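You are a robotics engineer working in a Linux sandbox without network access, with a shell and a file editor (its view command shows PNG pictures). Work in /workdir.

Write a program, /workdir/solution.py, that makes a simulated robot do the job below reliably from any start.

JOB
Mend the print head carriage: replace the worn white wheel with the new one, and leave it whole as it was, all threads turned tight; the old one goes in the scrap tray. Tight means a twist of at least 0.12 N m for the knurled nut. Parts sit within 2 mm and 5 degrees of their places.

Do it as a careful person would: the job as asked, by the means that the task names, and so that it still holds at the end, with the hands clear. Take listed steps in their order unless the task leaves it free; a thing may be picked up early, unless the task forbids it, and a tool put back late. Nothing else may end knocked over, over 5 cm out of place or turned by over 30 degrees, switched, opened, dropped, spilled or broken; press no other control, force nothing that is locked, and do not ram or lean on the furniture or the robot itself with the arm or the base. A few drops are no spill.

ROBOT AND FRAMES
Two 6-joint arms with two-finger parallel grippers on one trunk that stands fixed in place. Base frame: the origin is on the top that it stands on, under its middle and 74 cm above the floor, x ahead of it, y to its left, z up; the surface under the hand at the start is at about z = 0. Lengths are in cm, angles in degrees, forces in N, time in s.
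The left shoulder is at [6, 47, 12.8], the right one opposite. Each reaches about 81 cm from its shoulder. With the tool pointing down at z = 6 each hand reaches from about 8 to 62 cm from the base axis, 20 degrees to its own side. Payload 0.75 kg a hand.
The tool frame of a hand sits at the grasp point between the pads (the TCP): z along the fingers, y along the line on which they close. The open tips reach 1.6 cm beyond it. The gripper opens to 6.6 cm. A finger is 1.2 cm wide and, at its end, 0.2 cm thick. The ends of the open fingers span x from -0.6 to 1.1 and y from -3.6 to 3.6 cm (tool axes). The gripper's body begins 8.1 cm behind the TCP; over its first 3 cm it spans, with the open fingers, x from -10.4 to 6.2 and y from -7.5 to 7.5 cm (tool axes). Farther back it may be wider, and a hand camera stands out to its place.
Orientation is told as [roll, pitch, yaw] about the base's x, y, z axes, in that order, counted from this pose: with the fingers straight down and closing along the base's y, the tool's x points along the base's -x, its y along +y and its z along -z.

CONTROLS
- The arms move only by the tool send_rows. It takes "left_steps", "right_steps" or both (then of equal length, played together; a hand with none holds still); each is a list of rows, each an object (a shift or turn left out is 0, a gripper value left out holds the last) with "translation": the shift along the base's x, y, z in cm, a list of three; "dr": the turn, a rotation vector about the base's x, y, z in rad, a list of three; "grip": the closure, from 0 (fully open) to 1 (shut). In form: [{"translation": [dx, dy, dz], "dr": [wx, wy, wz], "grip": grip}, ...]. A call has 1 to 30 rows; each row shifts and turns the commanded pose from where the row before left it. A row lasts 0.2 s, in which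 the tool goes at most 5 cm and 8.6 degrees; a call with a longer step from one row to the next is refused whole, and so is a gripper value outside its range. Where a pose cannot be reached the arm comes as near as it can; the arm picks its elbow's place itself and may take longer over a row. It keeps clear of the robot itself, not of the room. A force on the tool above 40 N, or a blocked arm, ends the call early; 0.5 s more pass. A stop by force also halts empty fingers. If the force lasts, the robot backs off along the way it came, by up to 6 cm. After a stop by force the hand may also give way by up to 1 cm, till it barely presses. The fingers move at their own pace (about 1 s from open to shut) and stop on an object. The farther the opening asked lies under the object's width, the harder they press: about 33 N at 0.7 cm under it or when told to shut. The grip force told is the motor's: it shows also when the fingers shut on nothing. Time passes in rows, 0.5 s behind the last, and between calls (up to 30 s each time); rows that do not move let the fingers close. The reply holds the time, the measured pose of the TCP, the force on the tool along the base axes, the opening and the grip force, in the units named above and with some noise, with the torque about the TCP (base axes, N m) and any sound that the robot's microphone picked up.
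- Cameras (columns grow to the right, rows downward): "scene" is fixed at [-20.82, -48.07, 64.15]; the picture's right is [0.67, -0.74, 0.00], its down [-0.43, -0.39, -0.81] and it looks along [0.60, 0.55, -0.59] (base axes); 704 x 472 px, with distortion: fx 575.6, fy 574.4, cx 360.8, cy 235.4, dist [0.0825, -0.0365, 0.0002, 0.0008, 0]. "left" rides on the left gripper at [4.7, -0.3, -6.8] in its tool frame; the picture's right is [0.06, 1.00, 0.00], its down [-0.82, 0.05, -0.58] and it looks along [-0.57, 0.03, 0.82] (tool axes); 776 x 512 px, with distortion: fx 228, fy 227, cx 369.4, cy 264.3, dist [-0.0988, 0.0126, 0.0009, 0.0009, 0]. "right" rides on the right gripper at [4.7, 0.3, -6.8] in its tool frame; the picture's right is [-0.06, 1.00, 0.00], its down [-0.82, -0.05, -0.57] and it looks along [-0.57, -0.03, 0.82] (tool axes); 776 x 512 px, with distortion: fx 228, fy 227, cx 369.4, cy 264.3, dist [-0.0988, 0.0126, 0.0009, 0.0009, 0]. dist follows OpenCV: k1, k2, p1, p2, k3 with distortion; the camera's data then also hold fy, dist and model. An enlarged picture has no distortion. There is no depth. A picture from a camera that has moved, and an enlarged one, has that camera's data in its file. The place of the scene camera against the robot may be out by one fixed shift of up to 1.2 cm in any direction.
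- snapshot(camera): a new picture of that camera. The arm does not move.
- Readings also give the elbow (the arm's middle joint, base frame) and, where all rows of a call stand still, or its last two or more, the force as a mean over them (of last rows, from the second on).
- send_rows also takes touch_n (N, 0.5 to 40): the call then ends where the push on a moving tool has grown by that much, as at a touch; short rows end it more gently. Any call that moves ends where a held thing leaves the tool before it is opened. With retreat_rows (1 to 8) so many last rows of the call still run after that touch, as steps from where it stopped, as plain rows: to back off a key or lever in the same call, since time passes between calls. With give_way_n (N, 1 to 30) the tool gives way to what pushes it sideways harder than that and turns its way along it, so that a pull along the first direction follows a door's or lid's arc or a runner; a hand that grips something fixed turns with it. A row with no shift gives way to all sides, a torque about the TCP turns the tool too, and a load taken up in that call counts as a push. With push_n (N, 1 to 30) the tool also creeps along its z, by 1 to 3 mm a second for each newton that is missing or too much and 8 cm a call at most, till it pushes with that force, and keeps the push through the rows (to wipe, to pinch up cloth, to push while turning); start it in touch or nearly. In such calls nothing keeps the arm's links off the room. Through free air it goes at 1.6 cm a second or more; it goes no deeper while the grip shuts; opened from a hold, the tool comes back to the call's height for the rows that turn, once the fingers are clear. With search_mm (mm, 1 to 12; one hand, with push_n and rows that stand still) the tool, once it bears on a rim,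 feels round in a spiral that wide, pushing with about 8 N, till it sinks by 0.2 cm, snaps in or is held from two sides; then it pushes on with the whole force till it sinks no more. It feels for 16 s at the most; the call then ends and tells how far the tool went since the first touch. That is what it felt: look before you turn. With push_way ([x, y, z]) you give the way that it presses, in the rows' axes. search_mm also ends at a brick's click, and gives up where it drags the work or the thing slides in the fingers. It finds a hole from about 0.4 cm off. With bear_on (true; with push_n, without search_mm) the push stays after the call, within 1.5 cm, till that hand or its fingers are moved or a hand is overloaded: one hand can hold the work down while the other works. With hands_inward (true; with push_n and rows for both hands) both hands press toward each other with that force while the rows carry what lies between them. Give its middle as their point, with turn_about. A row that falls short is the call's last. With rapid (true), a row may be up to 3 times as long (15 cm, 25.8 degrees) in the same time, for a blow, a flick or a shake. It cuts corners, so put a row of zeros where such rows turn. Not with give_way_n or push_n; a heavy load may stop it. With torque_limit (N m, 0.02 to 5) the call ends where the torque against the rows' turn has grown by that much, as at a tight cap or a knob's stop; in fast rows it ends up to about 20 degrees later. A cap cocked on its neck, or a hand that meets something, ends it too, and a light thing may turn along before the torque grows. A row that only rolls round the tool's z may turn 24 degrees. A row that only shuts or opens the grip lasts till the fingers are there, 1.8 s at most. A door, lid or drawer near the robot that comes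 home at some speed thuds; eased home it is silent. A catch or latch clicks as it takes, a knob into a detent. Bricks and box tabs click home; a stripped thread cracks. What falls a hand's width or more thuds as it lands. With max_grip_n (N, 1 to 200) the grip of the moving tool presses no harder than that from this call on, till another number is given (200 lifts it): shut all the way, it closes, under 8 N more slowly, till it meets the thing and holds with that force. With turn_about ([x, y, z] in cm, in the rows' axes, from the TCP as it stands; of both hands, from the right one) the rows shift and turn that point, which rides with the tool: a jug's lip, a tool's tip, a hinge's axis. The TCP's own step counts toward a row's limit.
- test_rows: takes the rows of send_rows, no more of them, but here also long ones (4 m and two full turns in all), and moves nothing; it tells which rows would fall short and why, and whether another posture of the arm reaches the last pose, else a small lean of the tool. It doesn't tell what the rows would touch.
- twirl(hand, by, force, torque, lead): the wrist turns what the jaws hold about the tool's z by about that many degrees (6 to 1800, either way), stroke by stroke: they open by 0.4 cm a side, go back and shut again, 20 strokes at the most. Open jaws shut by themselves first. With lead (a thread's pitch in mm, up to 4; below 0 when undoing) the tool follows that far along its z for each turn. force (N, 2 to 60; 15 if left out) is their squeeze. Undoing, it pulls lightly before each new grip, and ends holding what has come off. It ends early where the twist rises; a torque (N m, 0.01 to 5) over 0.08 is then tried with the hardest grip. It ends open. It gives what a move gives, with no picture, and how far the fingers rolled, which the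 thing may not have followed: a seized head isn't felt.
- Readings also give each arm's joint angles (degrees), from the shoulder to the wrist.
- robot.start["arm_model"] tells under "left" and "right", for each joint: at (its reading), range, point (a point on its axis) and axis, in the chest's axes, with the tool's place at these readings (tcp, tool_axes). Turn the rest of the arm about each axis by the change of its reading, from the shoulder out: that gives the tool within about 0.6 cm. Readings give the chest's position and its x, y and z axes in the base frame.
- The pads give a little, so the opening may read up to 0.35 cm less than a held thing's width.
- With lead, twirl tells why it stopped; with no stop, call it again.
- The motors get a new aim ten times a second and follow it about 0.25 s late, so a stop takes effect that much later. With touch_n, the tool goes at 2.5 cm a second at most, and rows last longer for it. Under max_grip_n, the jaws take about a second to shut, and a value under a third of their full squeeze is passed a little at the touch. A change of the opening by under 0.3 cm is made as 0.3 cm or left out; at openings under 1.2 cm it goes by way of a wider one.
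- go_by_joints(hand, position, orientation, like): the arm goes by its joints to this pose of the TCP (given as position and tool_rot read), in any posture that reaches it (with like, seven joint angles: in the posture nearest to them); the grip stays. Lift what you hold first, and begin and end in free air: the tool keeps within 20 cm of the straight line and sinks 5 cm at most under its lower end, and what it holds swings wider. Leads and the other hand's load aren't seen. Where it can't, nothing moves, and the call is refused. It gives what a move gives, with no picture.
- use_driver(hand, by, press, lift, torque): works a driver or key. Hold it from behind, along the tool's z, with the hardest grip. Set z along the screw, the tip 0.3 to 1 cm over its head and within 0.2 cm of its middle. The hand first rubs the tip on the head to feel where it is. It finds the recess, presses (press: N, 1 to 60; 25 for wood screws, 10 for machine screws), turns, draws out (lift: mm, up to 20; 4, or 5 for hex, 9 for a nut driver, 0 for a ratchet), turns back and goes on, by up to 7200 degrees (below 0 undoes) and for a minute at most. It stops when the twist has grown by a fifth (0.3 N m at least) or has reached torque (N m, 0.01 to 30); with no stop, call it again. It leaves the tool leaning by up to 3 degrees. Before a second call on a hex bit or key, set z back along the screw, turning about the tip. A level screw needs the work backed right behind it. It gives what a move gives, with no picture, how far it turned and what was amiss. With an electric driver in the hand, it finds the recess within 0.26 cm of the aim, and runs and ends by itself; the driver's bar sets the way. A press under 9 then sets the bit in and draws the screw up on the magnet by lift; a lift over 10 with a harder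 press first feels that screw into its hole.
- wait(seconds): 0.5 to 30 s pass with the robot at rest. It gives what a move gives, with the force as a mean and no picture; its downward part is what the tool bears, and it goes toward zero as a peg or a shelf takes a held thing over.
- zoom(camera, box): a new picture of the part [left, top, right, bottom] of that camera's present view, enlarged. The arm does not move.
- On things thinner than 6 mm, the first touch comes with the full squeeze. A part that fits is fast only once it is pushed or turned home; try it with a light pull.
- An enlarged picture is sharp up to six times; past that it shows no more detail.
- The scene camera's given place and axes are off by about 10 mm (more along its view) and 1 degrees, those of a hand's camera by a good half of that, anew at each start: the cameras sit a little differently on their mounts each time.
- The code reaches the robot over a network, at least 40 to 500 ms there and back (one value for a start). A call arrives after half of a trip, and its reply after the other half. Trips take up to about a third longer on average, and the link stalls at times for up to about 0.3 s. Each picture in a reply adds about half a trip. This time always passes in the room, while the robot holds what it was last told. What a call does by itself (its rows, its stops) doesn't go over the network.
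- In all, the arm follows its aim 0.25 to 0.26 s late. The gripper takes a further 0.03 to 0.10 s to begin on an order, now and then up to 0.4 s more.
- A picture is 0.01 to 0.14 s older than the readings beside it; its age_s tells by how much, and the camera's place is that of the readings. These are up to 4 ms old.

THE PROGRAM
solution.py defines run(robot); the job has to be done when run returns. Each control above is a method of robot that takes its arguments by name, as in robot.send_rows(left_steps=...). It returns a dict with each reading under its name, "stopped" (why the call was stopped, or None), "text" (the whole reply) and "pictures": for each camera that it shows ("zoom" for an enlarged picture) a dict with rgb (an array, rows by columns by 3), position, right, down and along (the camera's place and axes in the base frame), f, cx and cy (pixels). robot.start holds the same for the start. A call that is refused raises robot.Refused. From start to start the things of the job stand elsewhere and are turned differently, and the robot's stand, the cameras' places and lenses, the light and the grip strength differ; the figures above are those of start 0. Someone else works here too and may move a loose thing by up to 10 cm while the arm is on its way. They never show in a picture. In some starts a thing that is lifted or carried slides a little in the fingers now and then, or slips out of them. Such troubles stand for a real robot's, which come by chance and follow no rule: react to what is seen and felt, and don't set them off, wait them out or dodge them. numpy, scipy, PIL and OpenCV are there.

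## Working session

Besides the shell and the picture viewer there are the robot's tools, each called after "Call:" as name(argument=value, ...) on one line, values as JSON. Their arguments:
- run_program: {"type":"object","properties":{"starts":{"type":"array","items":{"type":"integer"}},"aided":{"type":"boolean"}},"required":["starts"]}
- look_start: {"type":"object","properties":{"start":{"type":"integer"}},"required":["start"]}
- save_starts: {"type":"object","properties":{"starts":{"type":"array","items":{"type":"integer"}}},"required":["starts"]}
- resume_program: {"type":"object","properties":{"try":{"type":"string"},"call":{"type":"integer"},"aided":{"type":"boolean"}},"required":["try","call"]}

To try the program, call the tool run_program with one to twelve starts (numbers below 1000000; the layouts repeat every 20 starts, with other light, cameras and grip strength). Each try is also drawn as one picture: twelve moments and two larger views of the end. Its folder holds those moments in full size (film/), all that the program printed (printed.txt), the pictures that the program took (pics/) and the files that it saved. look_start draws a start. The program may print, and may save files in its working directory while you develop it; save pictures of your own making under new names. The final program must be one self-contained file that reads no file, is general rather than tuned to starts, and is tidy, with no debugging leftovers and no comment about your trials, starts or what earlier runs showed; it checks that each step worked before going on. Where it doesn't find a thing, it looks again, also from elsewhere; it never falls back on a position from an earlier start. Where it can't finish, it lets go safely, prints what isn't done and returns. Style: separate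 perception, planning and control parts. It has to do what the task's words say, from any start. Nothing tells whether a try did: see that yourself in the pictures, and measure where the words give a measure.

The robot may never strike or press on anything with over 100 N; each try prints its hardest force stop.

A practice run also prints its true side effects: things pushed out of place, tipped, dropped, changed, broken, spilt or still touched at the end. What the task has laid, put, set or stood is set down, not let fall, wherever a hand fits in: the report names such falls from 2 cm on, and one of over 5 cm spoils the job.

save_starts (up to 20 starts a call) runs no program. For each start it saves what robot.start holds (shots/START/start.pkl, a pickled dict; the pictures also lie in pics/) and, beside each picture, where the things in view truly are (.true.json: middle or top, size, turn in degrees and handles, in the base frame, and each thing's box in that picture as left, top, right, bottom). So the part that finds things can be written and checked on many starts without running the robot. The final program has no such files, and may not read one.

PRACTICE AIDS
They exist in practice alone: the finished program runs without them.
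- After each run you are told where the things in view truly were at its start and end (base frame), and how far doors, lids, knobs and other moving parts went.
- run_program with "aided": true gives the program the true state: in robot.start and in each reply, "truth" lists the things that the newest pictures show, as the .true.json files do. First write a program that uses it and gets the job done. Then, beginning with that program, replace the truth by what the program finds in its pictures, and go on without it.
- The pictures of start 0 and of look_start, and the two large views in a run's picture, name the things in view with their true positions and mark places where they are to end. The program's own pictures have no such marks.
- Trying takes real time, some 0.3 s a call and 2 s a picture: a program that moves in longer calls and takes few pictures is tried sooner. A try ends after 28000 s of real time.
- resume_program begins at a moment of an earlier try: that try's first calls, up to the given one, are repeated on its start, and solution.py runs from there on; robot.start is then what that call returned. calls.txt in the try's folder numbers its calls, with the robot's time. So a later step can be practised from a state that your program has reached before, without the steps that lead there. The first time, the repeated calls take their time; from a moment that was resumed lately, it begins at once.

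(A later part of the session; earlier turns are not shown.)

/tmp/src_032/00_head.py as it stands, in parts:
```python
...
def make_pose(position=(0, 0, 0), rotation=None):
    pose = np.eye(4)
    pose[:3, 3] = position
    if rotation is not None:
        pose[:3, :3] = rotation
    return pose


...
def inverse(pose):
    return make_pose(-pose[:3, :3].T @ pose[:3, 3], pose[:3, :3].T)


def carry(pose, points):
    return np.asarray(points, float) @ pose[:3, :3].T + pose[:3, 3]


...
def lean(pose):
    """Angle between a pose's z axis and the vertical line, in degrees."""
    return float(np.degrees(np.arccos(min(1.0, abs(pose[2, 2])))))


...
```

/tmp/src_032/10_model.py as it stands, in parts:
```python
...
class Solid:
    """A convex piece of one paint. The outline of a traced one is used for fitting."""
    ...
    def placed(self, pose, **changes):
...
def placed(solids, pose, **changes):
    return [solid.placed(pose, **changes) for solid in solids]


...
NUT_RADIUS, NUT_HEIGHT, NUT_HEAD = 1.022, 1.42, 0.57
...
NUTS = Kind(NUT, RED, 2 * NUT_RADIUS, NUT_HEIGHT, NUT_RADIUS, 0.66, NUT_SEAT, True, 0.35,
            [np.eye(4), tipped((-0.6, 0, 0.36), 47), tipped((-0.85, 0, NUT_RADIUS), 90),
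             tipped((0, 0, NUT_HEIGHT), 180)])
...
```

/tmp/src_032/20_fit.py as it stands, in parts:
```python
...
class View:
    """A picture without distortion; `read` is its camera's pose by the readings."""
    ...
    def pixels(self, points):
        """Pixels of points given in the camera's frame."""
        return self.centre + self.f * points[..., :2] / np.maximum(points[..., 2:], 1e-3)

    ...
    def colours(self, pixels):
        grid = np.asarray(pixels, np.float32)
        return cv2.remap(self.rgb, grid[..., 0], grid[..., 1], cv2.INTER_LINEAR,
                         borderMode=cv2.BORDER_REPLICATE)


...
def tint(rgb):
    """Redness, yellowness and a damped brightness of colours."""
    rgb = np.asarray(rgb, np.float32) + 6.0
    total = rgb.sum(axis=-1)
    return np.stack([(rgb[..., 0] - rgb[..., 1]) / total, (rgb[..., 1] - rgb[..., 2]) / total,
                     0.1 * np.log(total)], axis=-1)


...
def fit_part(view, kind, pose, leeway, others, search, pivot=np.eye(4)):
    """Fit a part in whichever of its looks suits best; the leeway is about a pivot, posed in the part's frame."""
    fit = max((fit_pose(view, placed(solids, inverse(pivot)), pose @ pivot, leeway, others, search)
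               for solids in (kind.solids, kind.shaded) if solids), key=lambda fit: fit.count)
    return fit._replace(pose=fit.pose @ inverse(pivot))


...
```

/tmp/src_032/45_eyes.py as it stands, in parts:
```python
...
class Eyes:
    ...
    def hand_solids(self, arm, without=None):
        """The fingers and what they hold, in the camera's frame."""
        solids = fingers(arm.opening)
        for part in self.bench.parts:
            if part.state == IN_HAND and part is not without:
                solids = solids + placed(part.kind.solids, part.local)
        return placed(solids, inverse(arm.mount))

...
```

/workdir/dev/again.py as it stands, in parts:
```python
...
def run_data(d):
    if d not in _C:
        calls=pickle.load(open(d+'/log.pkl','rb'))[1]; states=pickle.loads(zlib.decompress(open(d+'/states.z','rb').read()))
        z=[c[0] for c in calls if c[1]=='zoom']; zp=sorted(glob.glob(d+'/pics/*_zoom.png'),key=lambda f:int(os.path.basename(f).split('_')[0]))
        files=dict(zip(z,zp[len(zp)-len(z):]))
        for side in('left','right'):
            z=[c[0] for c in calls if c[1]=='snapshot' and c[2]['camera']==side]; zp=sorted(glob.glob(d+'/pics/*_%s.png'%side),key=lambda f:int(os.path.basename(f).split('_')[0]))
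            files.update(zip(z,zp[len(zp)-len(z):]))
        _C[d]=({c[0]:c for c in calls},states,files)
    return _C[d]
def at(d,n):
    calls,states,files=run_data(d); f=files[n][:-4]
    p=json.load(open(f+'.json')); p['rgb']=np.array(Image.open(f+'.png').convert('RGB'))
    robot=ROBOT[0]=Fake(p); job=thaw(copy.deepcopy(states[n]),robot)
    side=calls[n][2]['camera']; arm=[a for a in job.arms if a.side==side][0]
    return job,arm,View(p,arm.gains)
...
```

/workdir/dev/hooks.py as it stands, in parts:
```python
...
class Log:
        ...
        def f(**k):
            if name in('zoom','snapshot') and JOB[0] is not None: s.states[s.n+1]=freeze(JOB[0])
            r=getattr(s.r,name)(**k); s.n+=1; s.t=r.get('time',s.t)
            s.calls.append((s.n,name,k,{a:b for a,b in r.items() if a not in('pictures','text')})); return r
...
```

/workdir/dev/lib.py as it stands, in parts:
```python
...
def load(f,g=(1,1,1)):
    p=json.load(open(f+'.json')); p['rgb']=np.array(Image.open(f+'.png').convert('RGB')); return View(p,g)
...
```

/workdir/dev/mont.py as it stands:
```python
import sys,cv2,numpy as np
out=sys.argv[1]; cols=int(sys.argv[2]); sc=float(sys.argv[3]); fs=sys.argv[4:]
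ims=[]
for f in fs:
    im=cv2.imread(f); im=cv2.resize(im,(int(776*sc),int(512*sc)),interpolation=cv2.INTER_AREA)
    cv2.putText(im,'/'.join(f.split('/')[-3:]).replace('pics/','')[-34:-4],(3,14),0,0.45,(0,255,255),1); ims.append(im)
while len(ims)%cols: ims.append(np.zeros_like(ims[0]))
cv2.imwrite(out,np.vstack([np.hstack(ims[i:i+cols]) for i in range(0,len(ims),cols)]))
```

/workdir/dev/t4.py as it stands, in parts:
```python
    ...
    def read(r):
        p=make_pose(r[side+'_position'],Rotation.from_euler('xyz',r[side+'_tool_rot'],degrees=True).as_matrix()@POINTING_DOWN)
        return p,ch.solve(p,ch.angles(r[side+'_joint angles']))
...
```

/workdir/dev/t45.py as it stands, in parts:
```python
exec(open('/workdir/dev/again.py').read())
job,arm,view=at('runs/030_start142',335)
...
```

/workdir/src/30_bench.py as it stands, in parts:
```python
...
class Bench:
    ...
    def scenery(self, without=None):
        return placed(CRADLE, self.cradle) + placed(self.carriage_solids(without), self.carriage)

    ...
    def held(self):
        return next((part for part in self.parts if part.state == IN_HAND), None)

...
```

View /workdir/runs/034_start612328/pics/805_zoom.png

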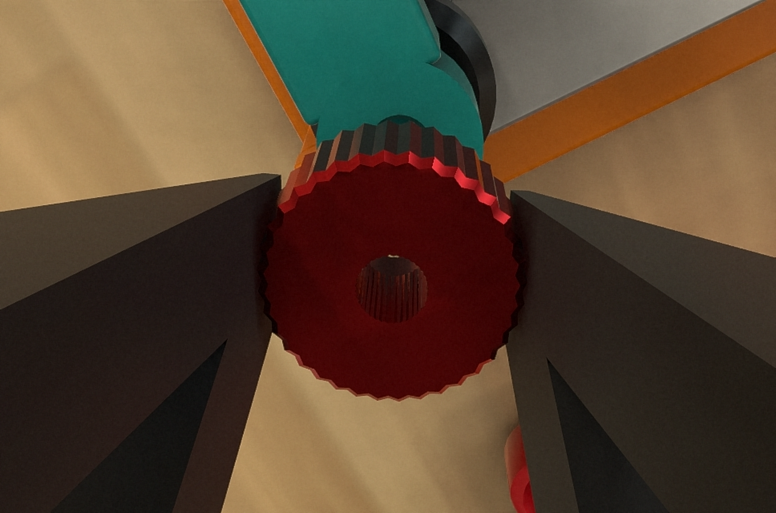

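```bash
cd /workdir && cat > dev/t46.py <<'EOF'
import glob,re,sys
import numpy as np
rows=[]
for d in sorted(glob.glob('/workdir/runs/0[23]*_start*')):
    try: L=open(d+'/notes.txt').read().splitlines()
    except: continue
    step=''
    for l in L:
        if '===' in l: step=l.split('===')[1].strip()
        m=re.match(r'(\d+) \d+s held (nut \d) (\S+) (\d+) \[(.*?)\] \[(.*?)\] (\S+)',l)
        if m: rows.append((d.split('/')[-1],int(m[1]),step,float(m[3]),int(m[4]),np.array(m[5].split(),float),np.array(m[6].split(),float),float(m[7])))
print(len(rows))
import collections
print(collections.Counter(r[0][:3] for r in rows))
for kind in ('set aside','put on'):
    R=[r for r in rows if r[2].startswith(kind) and r[0][:3]>='026']
    print(kind,len(R),'share',np.percentile([r[3] for r in R],[0,5,25,50,75,100]),'lean',np.percentile([r[7] for r in R],[0,25,50,75,90,95,99,100]))
for r in rows:
    if r[0][:3]>='026' and (r[7]>6 or r[3]<0.62): print(r[0],r[1],r[2],r[3],r[4],r[5],r[6],r[7])
EOF
python3 dev/t46.py
```

```text
528
Counter({'032': 96, '020': 86, '026': 84, '030': 83, '029': 81, '023': 44, '024': 32, '022': 11, '035': 6, '025': 3, '028': 1, '033': 1})
set aside 161 share [0.47 0.66 0.73 0.76 0.77 0.85] lean [ 0.29   1.5    2.04   2.59   3.19  10.41  24.576 31.15 ]
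put on 159 share [0.61 0.64 0.69 0.71 0.75 0.84] lean [ 0.18    0.91    1.44    2.13    3.144   4.593  13.8858 25.83  ]
026_start122 257 set aside nut 3 0.78 121 [-0.6  0.1  8.6 -0.  16.9  0.1] [0.21 0.01 2.76] 17.35
026_start129 476 put on nut 1 0.61 126 [-0.2  0.   0.8  0.   1.8  0. ] [0.23 0.   1.99] 1.93
028_start128 770 put on nut 3 0.75 135 [-0.7  0.2  0.4  0.  -1.9  0. ] [-0.09  0.02  2.21] 25.83
029_start122 549 set aside nut 3 0.73 149 [-0.3 -0.2  0.9  0.1 -0.5 -0. ] [ 0.24 -0.02  2.15] 11.36
029_start122 639 MOVE nut 3 [18.93  6.  ] -> [23.37 12.29] gap 2.33 0.5 99 [-1.6  0.2 -0.2 -0.1  7.1  0.1] [0.17 0.02 2.01] 7.49
029_start122 675 set aside nut 3 0.71 146 [-0.1 -0.  -0.6  0.  -0.2  0. ] [-0.12 -0.    2.19] 24.52
029_start122 1007 set aside nut 3 0.79 161 [-1.   0.1  2.1 -0.   2.  -0. ] [0.01 0.01 2.33] 10.41
029_start123 684 set aside nut 1 0.7 142 [-0.7  0.2  0.9  0.  -0.6  0. ] [-0.13  0.02  2.14] 24.66
029_start126 548 set aside nut 3 0.68 143 [ 0.1  0.1  0.5 -0.2  1.8 -0.1] [0.14 0.01 1.96] 10.39
029_start126 664 set aside nut 2 0.72 134 [-0.5  0.2  3.8  0.  19.6  0. ] [0.18 0.02 2.5 ] 7.88
029_start126 850 MOVE nut 3 [34.   22.12] -> [30.66 17.32] gap 1.21 0.51 108 [-0.3  0.   0.3 -0.2  1.2  0. ] [0.2  0.   2.04] 0.75
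029_start127 449 set aside nut 3 0.75 132 [ -5.6   0.2   1.8  -0.1 -19.4   0.1] [-0.23  0.02  2.21] 31.15
029_start127 541 MOVE nut 3 [40.42 12.87] -> [37.07 17.11] gap 1.61 0.55 110 [-1.9  0.2  1.7 -0.1  3.1 -0. ] [0.17 0.02 2.15] 3.95
029_start127 565 set aside nut 3 0.6 121 [-1.2  0.2  1.5  0.1 -1.1 -0. ] [0.19 0.02 2.09] 0.85
029_start127 679 set aside nut 2 0.78 162 [-0.7 -0.   1.1  0.1 -0.3 -0. ] [ 0.28 -0.    2.11] 11.68
030_start135 471 put on nut 1 0.66 113 [-0.3 -0.   0.8  0.1  0.3 -0. ] [ 0.38 -0.    2.36] 11.88
030_start135 479 put on nut 1 0.72 127 [-0.  -0.   0.   0.1 -0.  -0. ] [ 0.38 -0.    2.36] 11.86
030_start135 488 put on nut 1 0.74 133 [ 0.1  0.  -0.2  0.1  0.1 -0. ] [ 0.39 -0.    2.34] 11.96
030_start135 496 put on nut 1 0.71 123 [-0.  -0.1  0.1  0.1  0.2 -0. ] [ 0.38 -0.01  2.35] 12.17
032_start125371 467 put on nut 1 0.7 134 [ 0.4 -0.2 -0.3  0.  -1.8 -0. ] [ 0.2  -0.02  2.  ] 13.68
032_start125371 473 put on nut 1 0.75 141 [-0.1 -0.1 -0.  -0.  -0.5 -0. ] [ 0.19 -0.03  1.99] 14.17
032_start199725 274 set aside nut 3 0.47 90 [-2.   0.2  2.2  0.   0.1 -0. ] [0.04 0.02 2.26] 0.47
032_start96949 474 put on nut 1 0.73 132 [-0.5  0.1  0.8 -0.1 -0.5  0. ] [0.36 0.01 2.21] 11.55
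035_start612328 117 set aside nut 1 0.68 121 [-0.8  0.1  3.7 -0.1 13.7 -0.1] [0.23 0.01 2.4 ] 13.41
035_start612328 303 set aside nut 3 0.66 120 [-0.5 -0.1  3.7  0.  15.   0.2] [ 0.34 -0.01  2.28] 15.76
```

```bash
cd /workdir && python3 dev/mont.py view/held1.png 3 0.62 runs/035_start612328/v0117_held.jpg runs/035_start612328/v0303_held.jpg runs/032_start125371/v0467_held.jpg runs/032_start96949/v0474_held.jpg runs/030_start135/v0471_held.jpg runs/026_start122/v0257_held.jpg runs/032_start199725/v0274_held.jpg runs/028_start128/v0770_held.jpg runs/029_start126/v0664_held.jpg; grep -n "held nut\|over \|  in " runs/035_start612328/notes.txt | head -40
```

```text
34:117 160s held nut 1 0.68 121 [-0.8  0.1  3.7 -0.1 13.7 -0.1] [0.23 0.01 2.4 ] 13.41
65:207 289s held nut 2 0.76 162 [ 0.1 -0.  -0.1  0.1  1.3  0. ] [ 0.27 -0.    1.9 ] 1.63
94:303 430s held nut 3 0.66 120 [-0.5 -0.1  3.7  0.  15.   0.2] [ 0.34 -0.01  2.28] 15.76
178:428 559s over 0.03 [ 0.3 -0.3 -1.2  0.2  0.4 -0.1] <wheel [21.0, 0.1, 10.2] y-169.0 t1>
179:429 561s   in [-0.2 -0.7 -3.   0.5  0.6  0.1] <wheel [21.0, 0.1, 9.7] y-169.0 t0>
180:430 562s   in [-0.1 -0.4 -4.4  1.   0.6 -0.3] <wheel [21.0, 0.1, 9.5] y-169.0 t1>
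219:485 628s over 0.04 [ 0.4 -0.1 -1.   0.2 -0.   0.1] <brace [24.1, 0.1, 10.6] y-90.0 t0>
220:486 629s   in [ 0.5 -0.8 -2.1  0.3  0.1 -0.2] <brace [24.1, 0.0, 10.2] y-90.0 t1>
221:487 631s   in [ 0.2 -0.2 -4.9  0.6  0.1  0.3] <brace [24.1, 0.0, 9.9] y-90.0 t1>
240:515 665s held nut 1 0.75 152 [-0.6  0.1  0.4 -0.1  1.2 -0. ] [0.22 0.01 2.08] 1.21
241:525 674s over 0.06 [ 0.4 -0.5  0.1  0.3 -0.1  0. ] <d nut [21.1, 0.0, 10.5] y-133.0 t1>
242:526 675s   in [-0.3 -0.6 -5.7  1.   0.3 -0.3] <d nut [21.1, 0.0, 9.6] y-133.0 t2>
302:648 845s held nut 2 0.70 138 [-0.4  0.1  2.7  0.2  0.2  0. ] [0.24 0.01 2.22] 0.30
303:651 848s over 0.04 [-0.5 -0.2 -0.1  0.3 -0.4  0. ] <d nut [26.9, -2.6, 10.5] y-89.0 t1>
304:652 850s   in [ 0.  -0.1 -6.6 -0.7 -0.1 -0.2] <d nut [27.0, -2.6, 9.6] y-90.0 t0>
365:769 1015s held nut 3 0.65 135 [-0.4 -0.1  0.9 -0.3  2.6 -0. ] [ 0.25 -0.01  1.93] 2.38
366:778 1024s over 0.04 [ 0.4 -0.4  0.2  0.2  0.1 -0.4] <d nut [27.0, 2.6, 10.5] y77.0 t2>
367:779 1025s   in [-0.6  0.5 -5.4  1.2  0.5  0.5] <d nut [27.0, 2.7, 9.7] y78.0 t3>
```

View /workdir/view/held1.png

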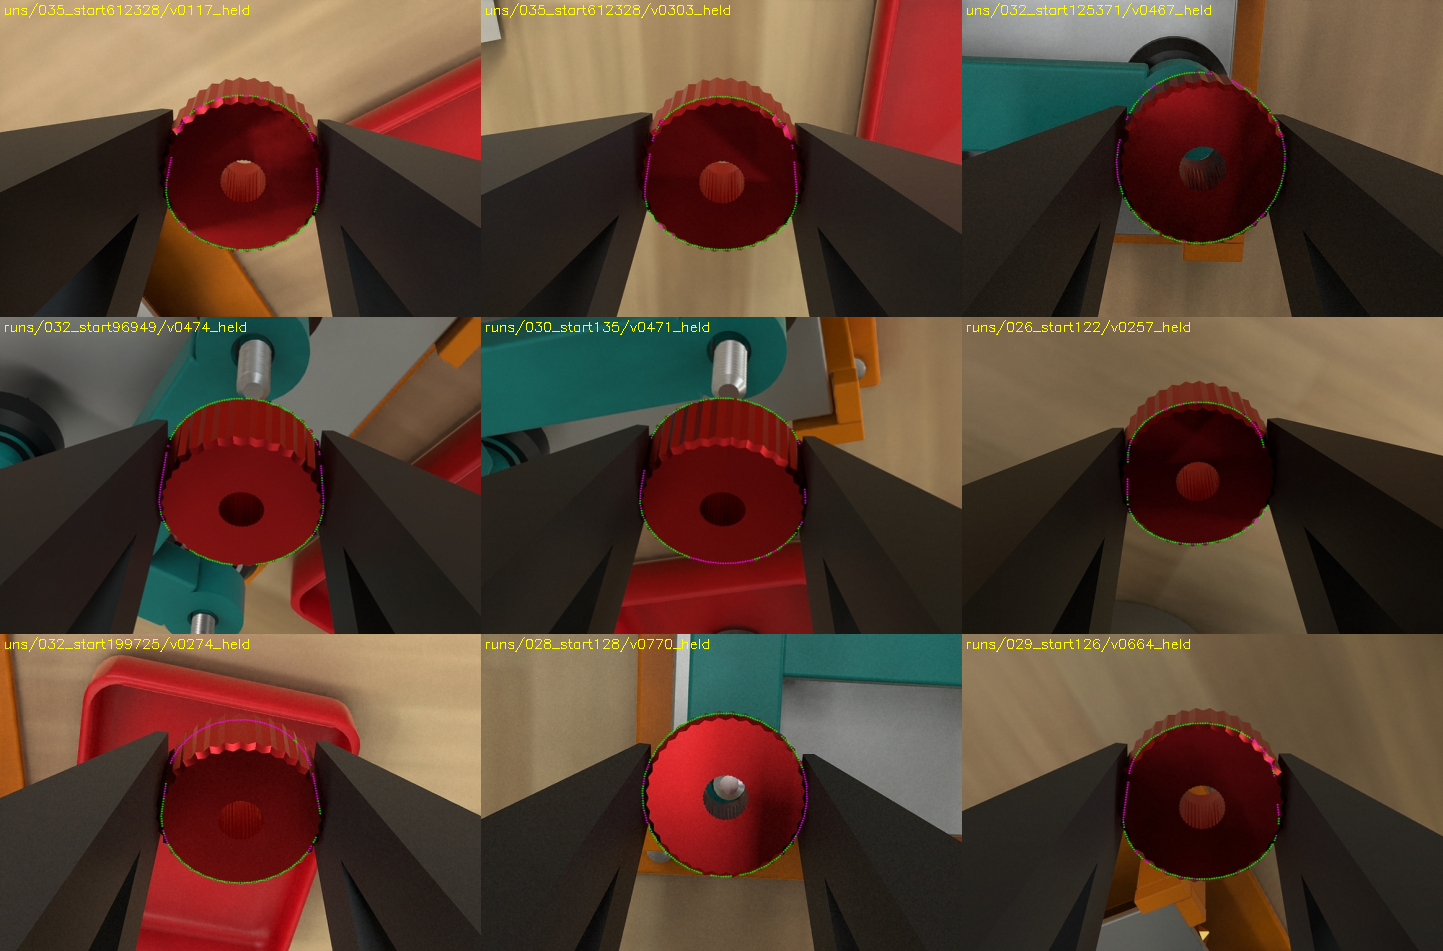

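```bash
cd /workdir && cat > dev/t47.py <<'EOF'
exec(open('/workdir/dev/again.py').read())
from multiprocessing import Pool
import re
def one(d):
    out=[]
    try: L=open(d+'/notes.txt').read().splitlines()
    except: return out
    step=''
    for l in L:
        if '===' in l: step=l.split('===')[1].strip()
        m=re.match(r'(\d+) \d+s held (nut \d) (\S+) (\d+) \[(.*?)\] \[(.*?)\] (\S+)',l)
        if not m: continue
        try: job,arm,view=at(d,int(m[1]))
        except Exception as e: print(d,m[1],repr(e)); continue
        part=job.bench.held
        if part is None: continue
        others=job.eyes.hand_solids(arm,without=part)+placed(job.bench.scenery(),inverse(arm.camera))
        view.rgb=view.rgb.clip(0,255).astype(np.uint8)
        out.append(dict(name=d.split('/')[-1]+'_'+m[1],step=step,view=vars(view),mount=arm.mount,local=part.local,others=[vars(s) for s in others],old=(float(m[3]),int(m[4]),np.array(m[5].split(),float))))
    return out
ds=[d for d in sorted(glob.glob('/workdir/runs/0[23]*_start*')) if d.split('/')[-1]>='023' and os.path.exists(d+'/states.z')]
with Pool(8) as p: R=sum(p.map(one,ds),[])
print(len(R)); pickle.dump(R,open('/workdir/dev/held.pkl','wb'))
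EOF
nproc; time python3 dev/t47.py; ls -la dev/held.pkl
python3 - <<'EOF'
import cv2
im=cv2.imread('/workdir/runs/034_start612328/pics/805_zoom.png')
cv2.imwrite('/workdir/view/a.png',cv2.resize((im[100:420,240:550]/255.)**0.6*255,None,fx=3,fy=3,interpolation=cv2.INTER_CUBIC))
EOF
```

```text
2
431
-rw-r--r-- 1 agent agent 559009203 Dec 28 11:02 dev/held.pkl
real	0m11.392s
user	0m16.135s
sys	0m4.758s
[ WARN:0@0.027] global loadsave.cpp:1063 imwrite_ Unsupported depth image for selected encoder is fallbacked to CV_8U.
```

View /workdir/view/a.png

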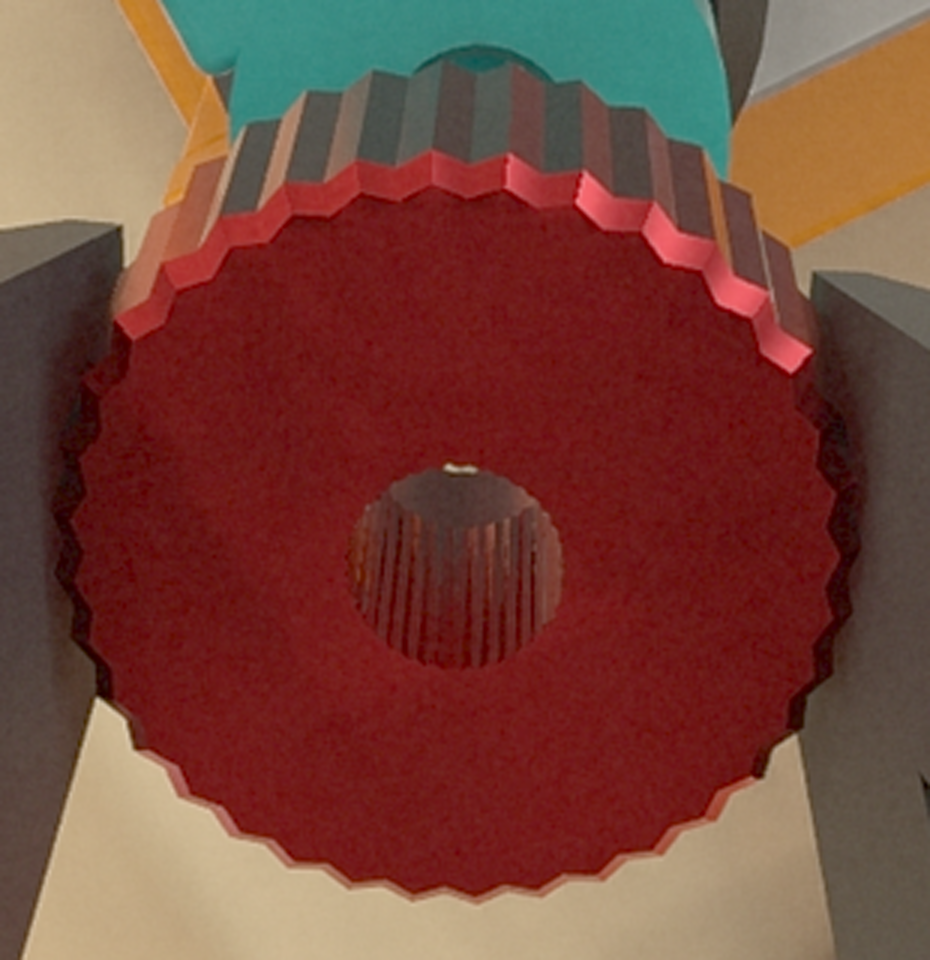

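```bash
cd /workdir && cp -r src src_034 && cat > dev/t48.py <<'EOF'
exec(open('/workdir/dev/again.py').read())
import time
R=pickle.load(open('/workdir/dev/held.pkl','rb'))
def mk(r):
    v=View.__new__(View); vars(v).update(r['view']); v.rgb=v.rgb.astype(np.float32); v.marks=[]
    o=[]
    for s in r['others']:
        q=Solid.__new__(Solid); vars(q).update(s); o.append(q)
    return v,o
# radial profiles round the old fits: where are the edges of the face and of the bore?
def old_fit(r,v,o):
    kind=NUTS; middle=make_pose((0,0,kind.tips+0.3)); leeway=(0.3,0.05,0.3,1,6,0.01)
    return fit_part(v,kind,inverse(r['mount'])@r['local'],leeway,o,0.35,middle)
if __name__=='__main__':
    acc=[]
    for r in R[100::4]:
        v,o=mk(r); f=old_fit(r,v,o)
        if f.share<0.68 or lean(r['mount']@f.pose)>4: continue
        radii=np.arange(0.15,1.2,0.005)
        prof=[]
        for a0 in (0,90,180,270):
            ang=np.radians(a0+np.linspace(-20,20,41))
            P=np.stack([radii[None]*np.cos(ang)[:,None],radii[None]*np.sin(ang)[:,None],np.full((41,len(radii)),NUT_HEIGHT)],-1)
            t=tint(v.colours(v.pixels(carry(f.pose,P))))*[1,1,3]
            g=np.linalg.norm(t[:,4:]-t[:,:-4],axis=-1).mean(0); rr=radii[2:-2]
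            prof.append([rr[np.argmax(g*(rr<0.45))],rr[np.argmax(g*(rr>0.8))]])
        acc.append(np.ravel(prof))
    acc=np.array(acc); print(len(acc)); print(np.percentile(acc,[10,25,50,75,90],axis=0).round(3).tolist())
    print(inverse(r['mount']@f.pose)@r['mount'])
EOF
python3 dev/t48.py
```

```text
71
[[0.295, 1.01, 0.16, 0.975, 0.265, 0.96, 0.165, 0.98], [0.3, 1.01, 0.17, 0.98, 0.27, 0.97, 0.175, 0.985], [0.305, 1.015, 0.205, 0.985, 0.275, 0.985, 0.215, 0.99], [0.308, 1.015, 0.258, 0.99, 0.28, 1.065, 0.285, 1.0], [0.315, 1.02, 0.28, 0.995, 0.285, 1.075, 0.295, 1.005]]
[[-0.06  0.8   0.59 -3.22]
 [ 1.    0.05  0.03  0.09]
 [-0.01  0.59 -0.81  8.05]
 [ 0.    0.    0.    1.  ]]
```

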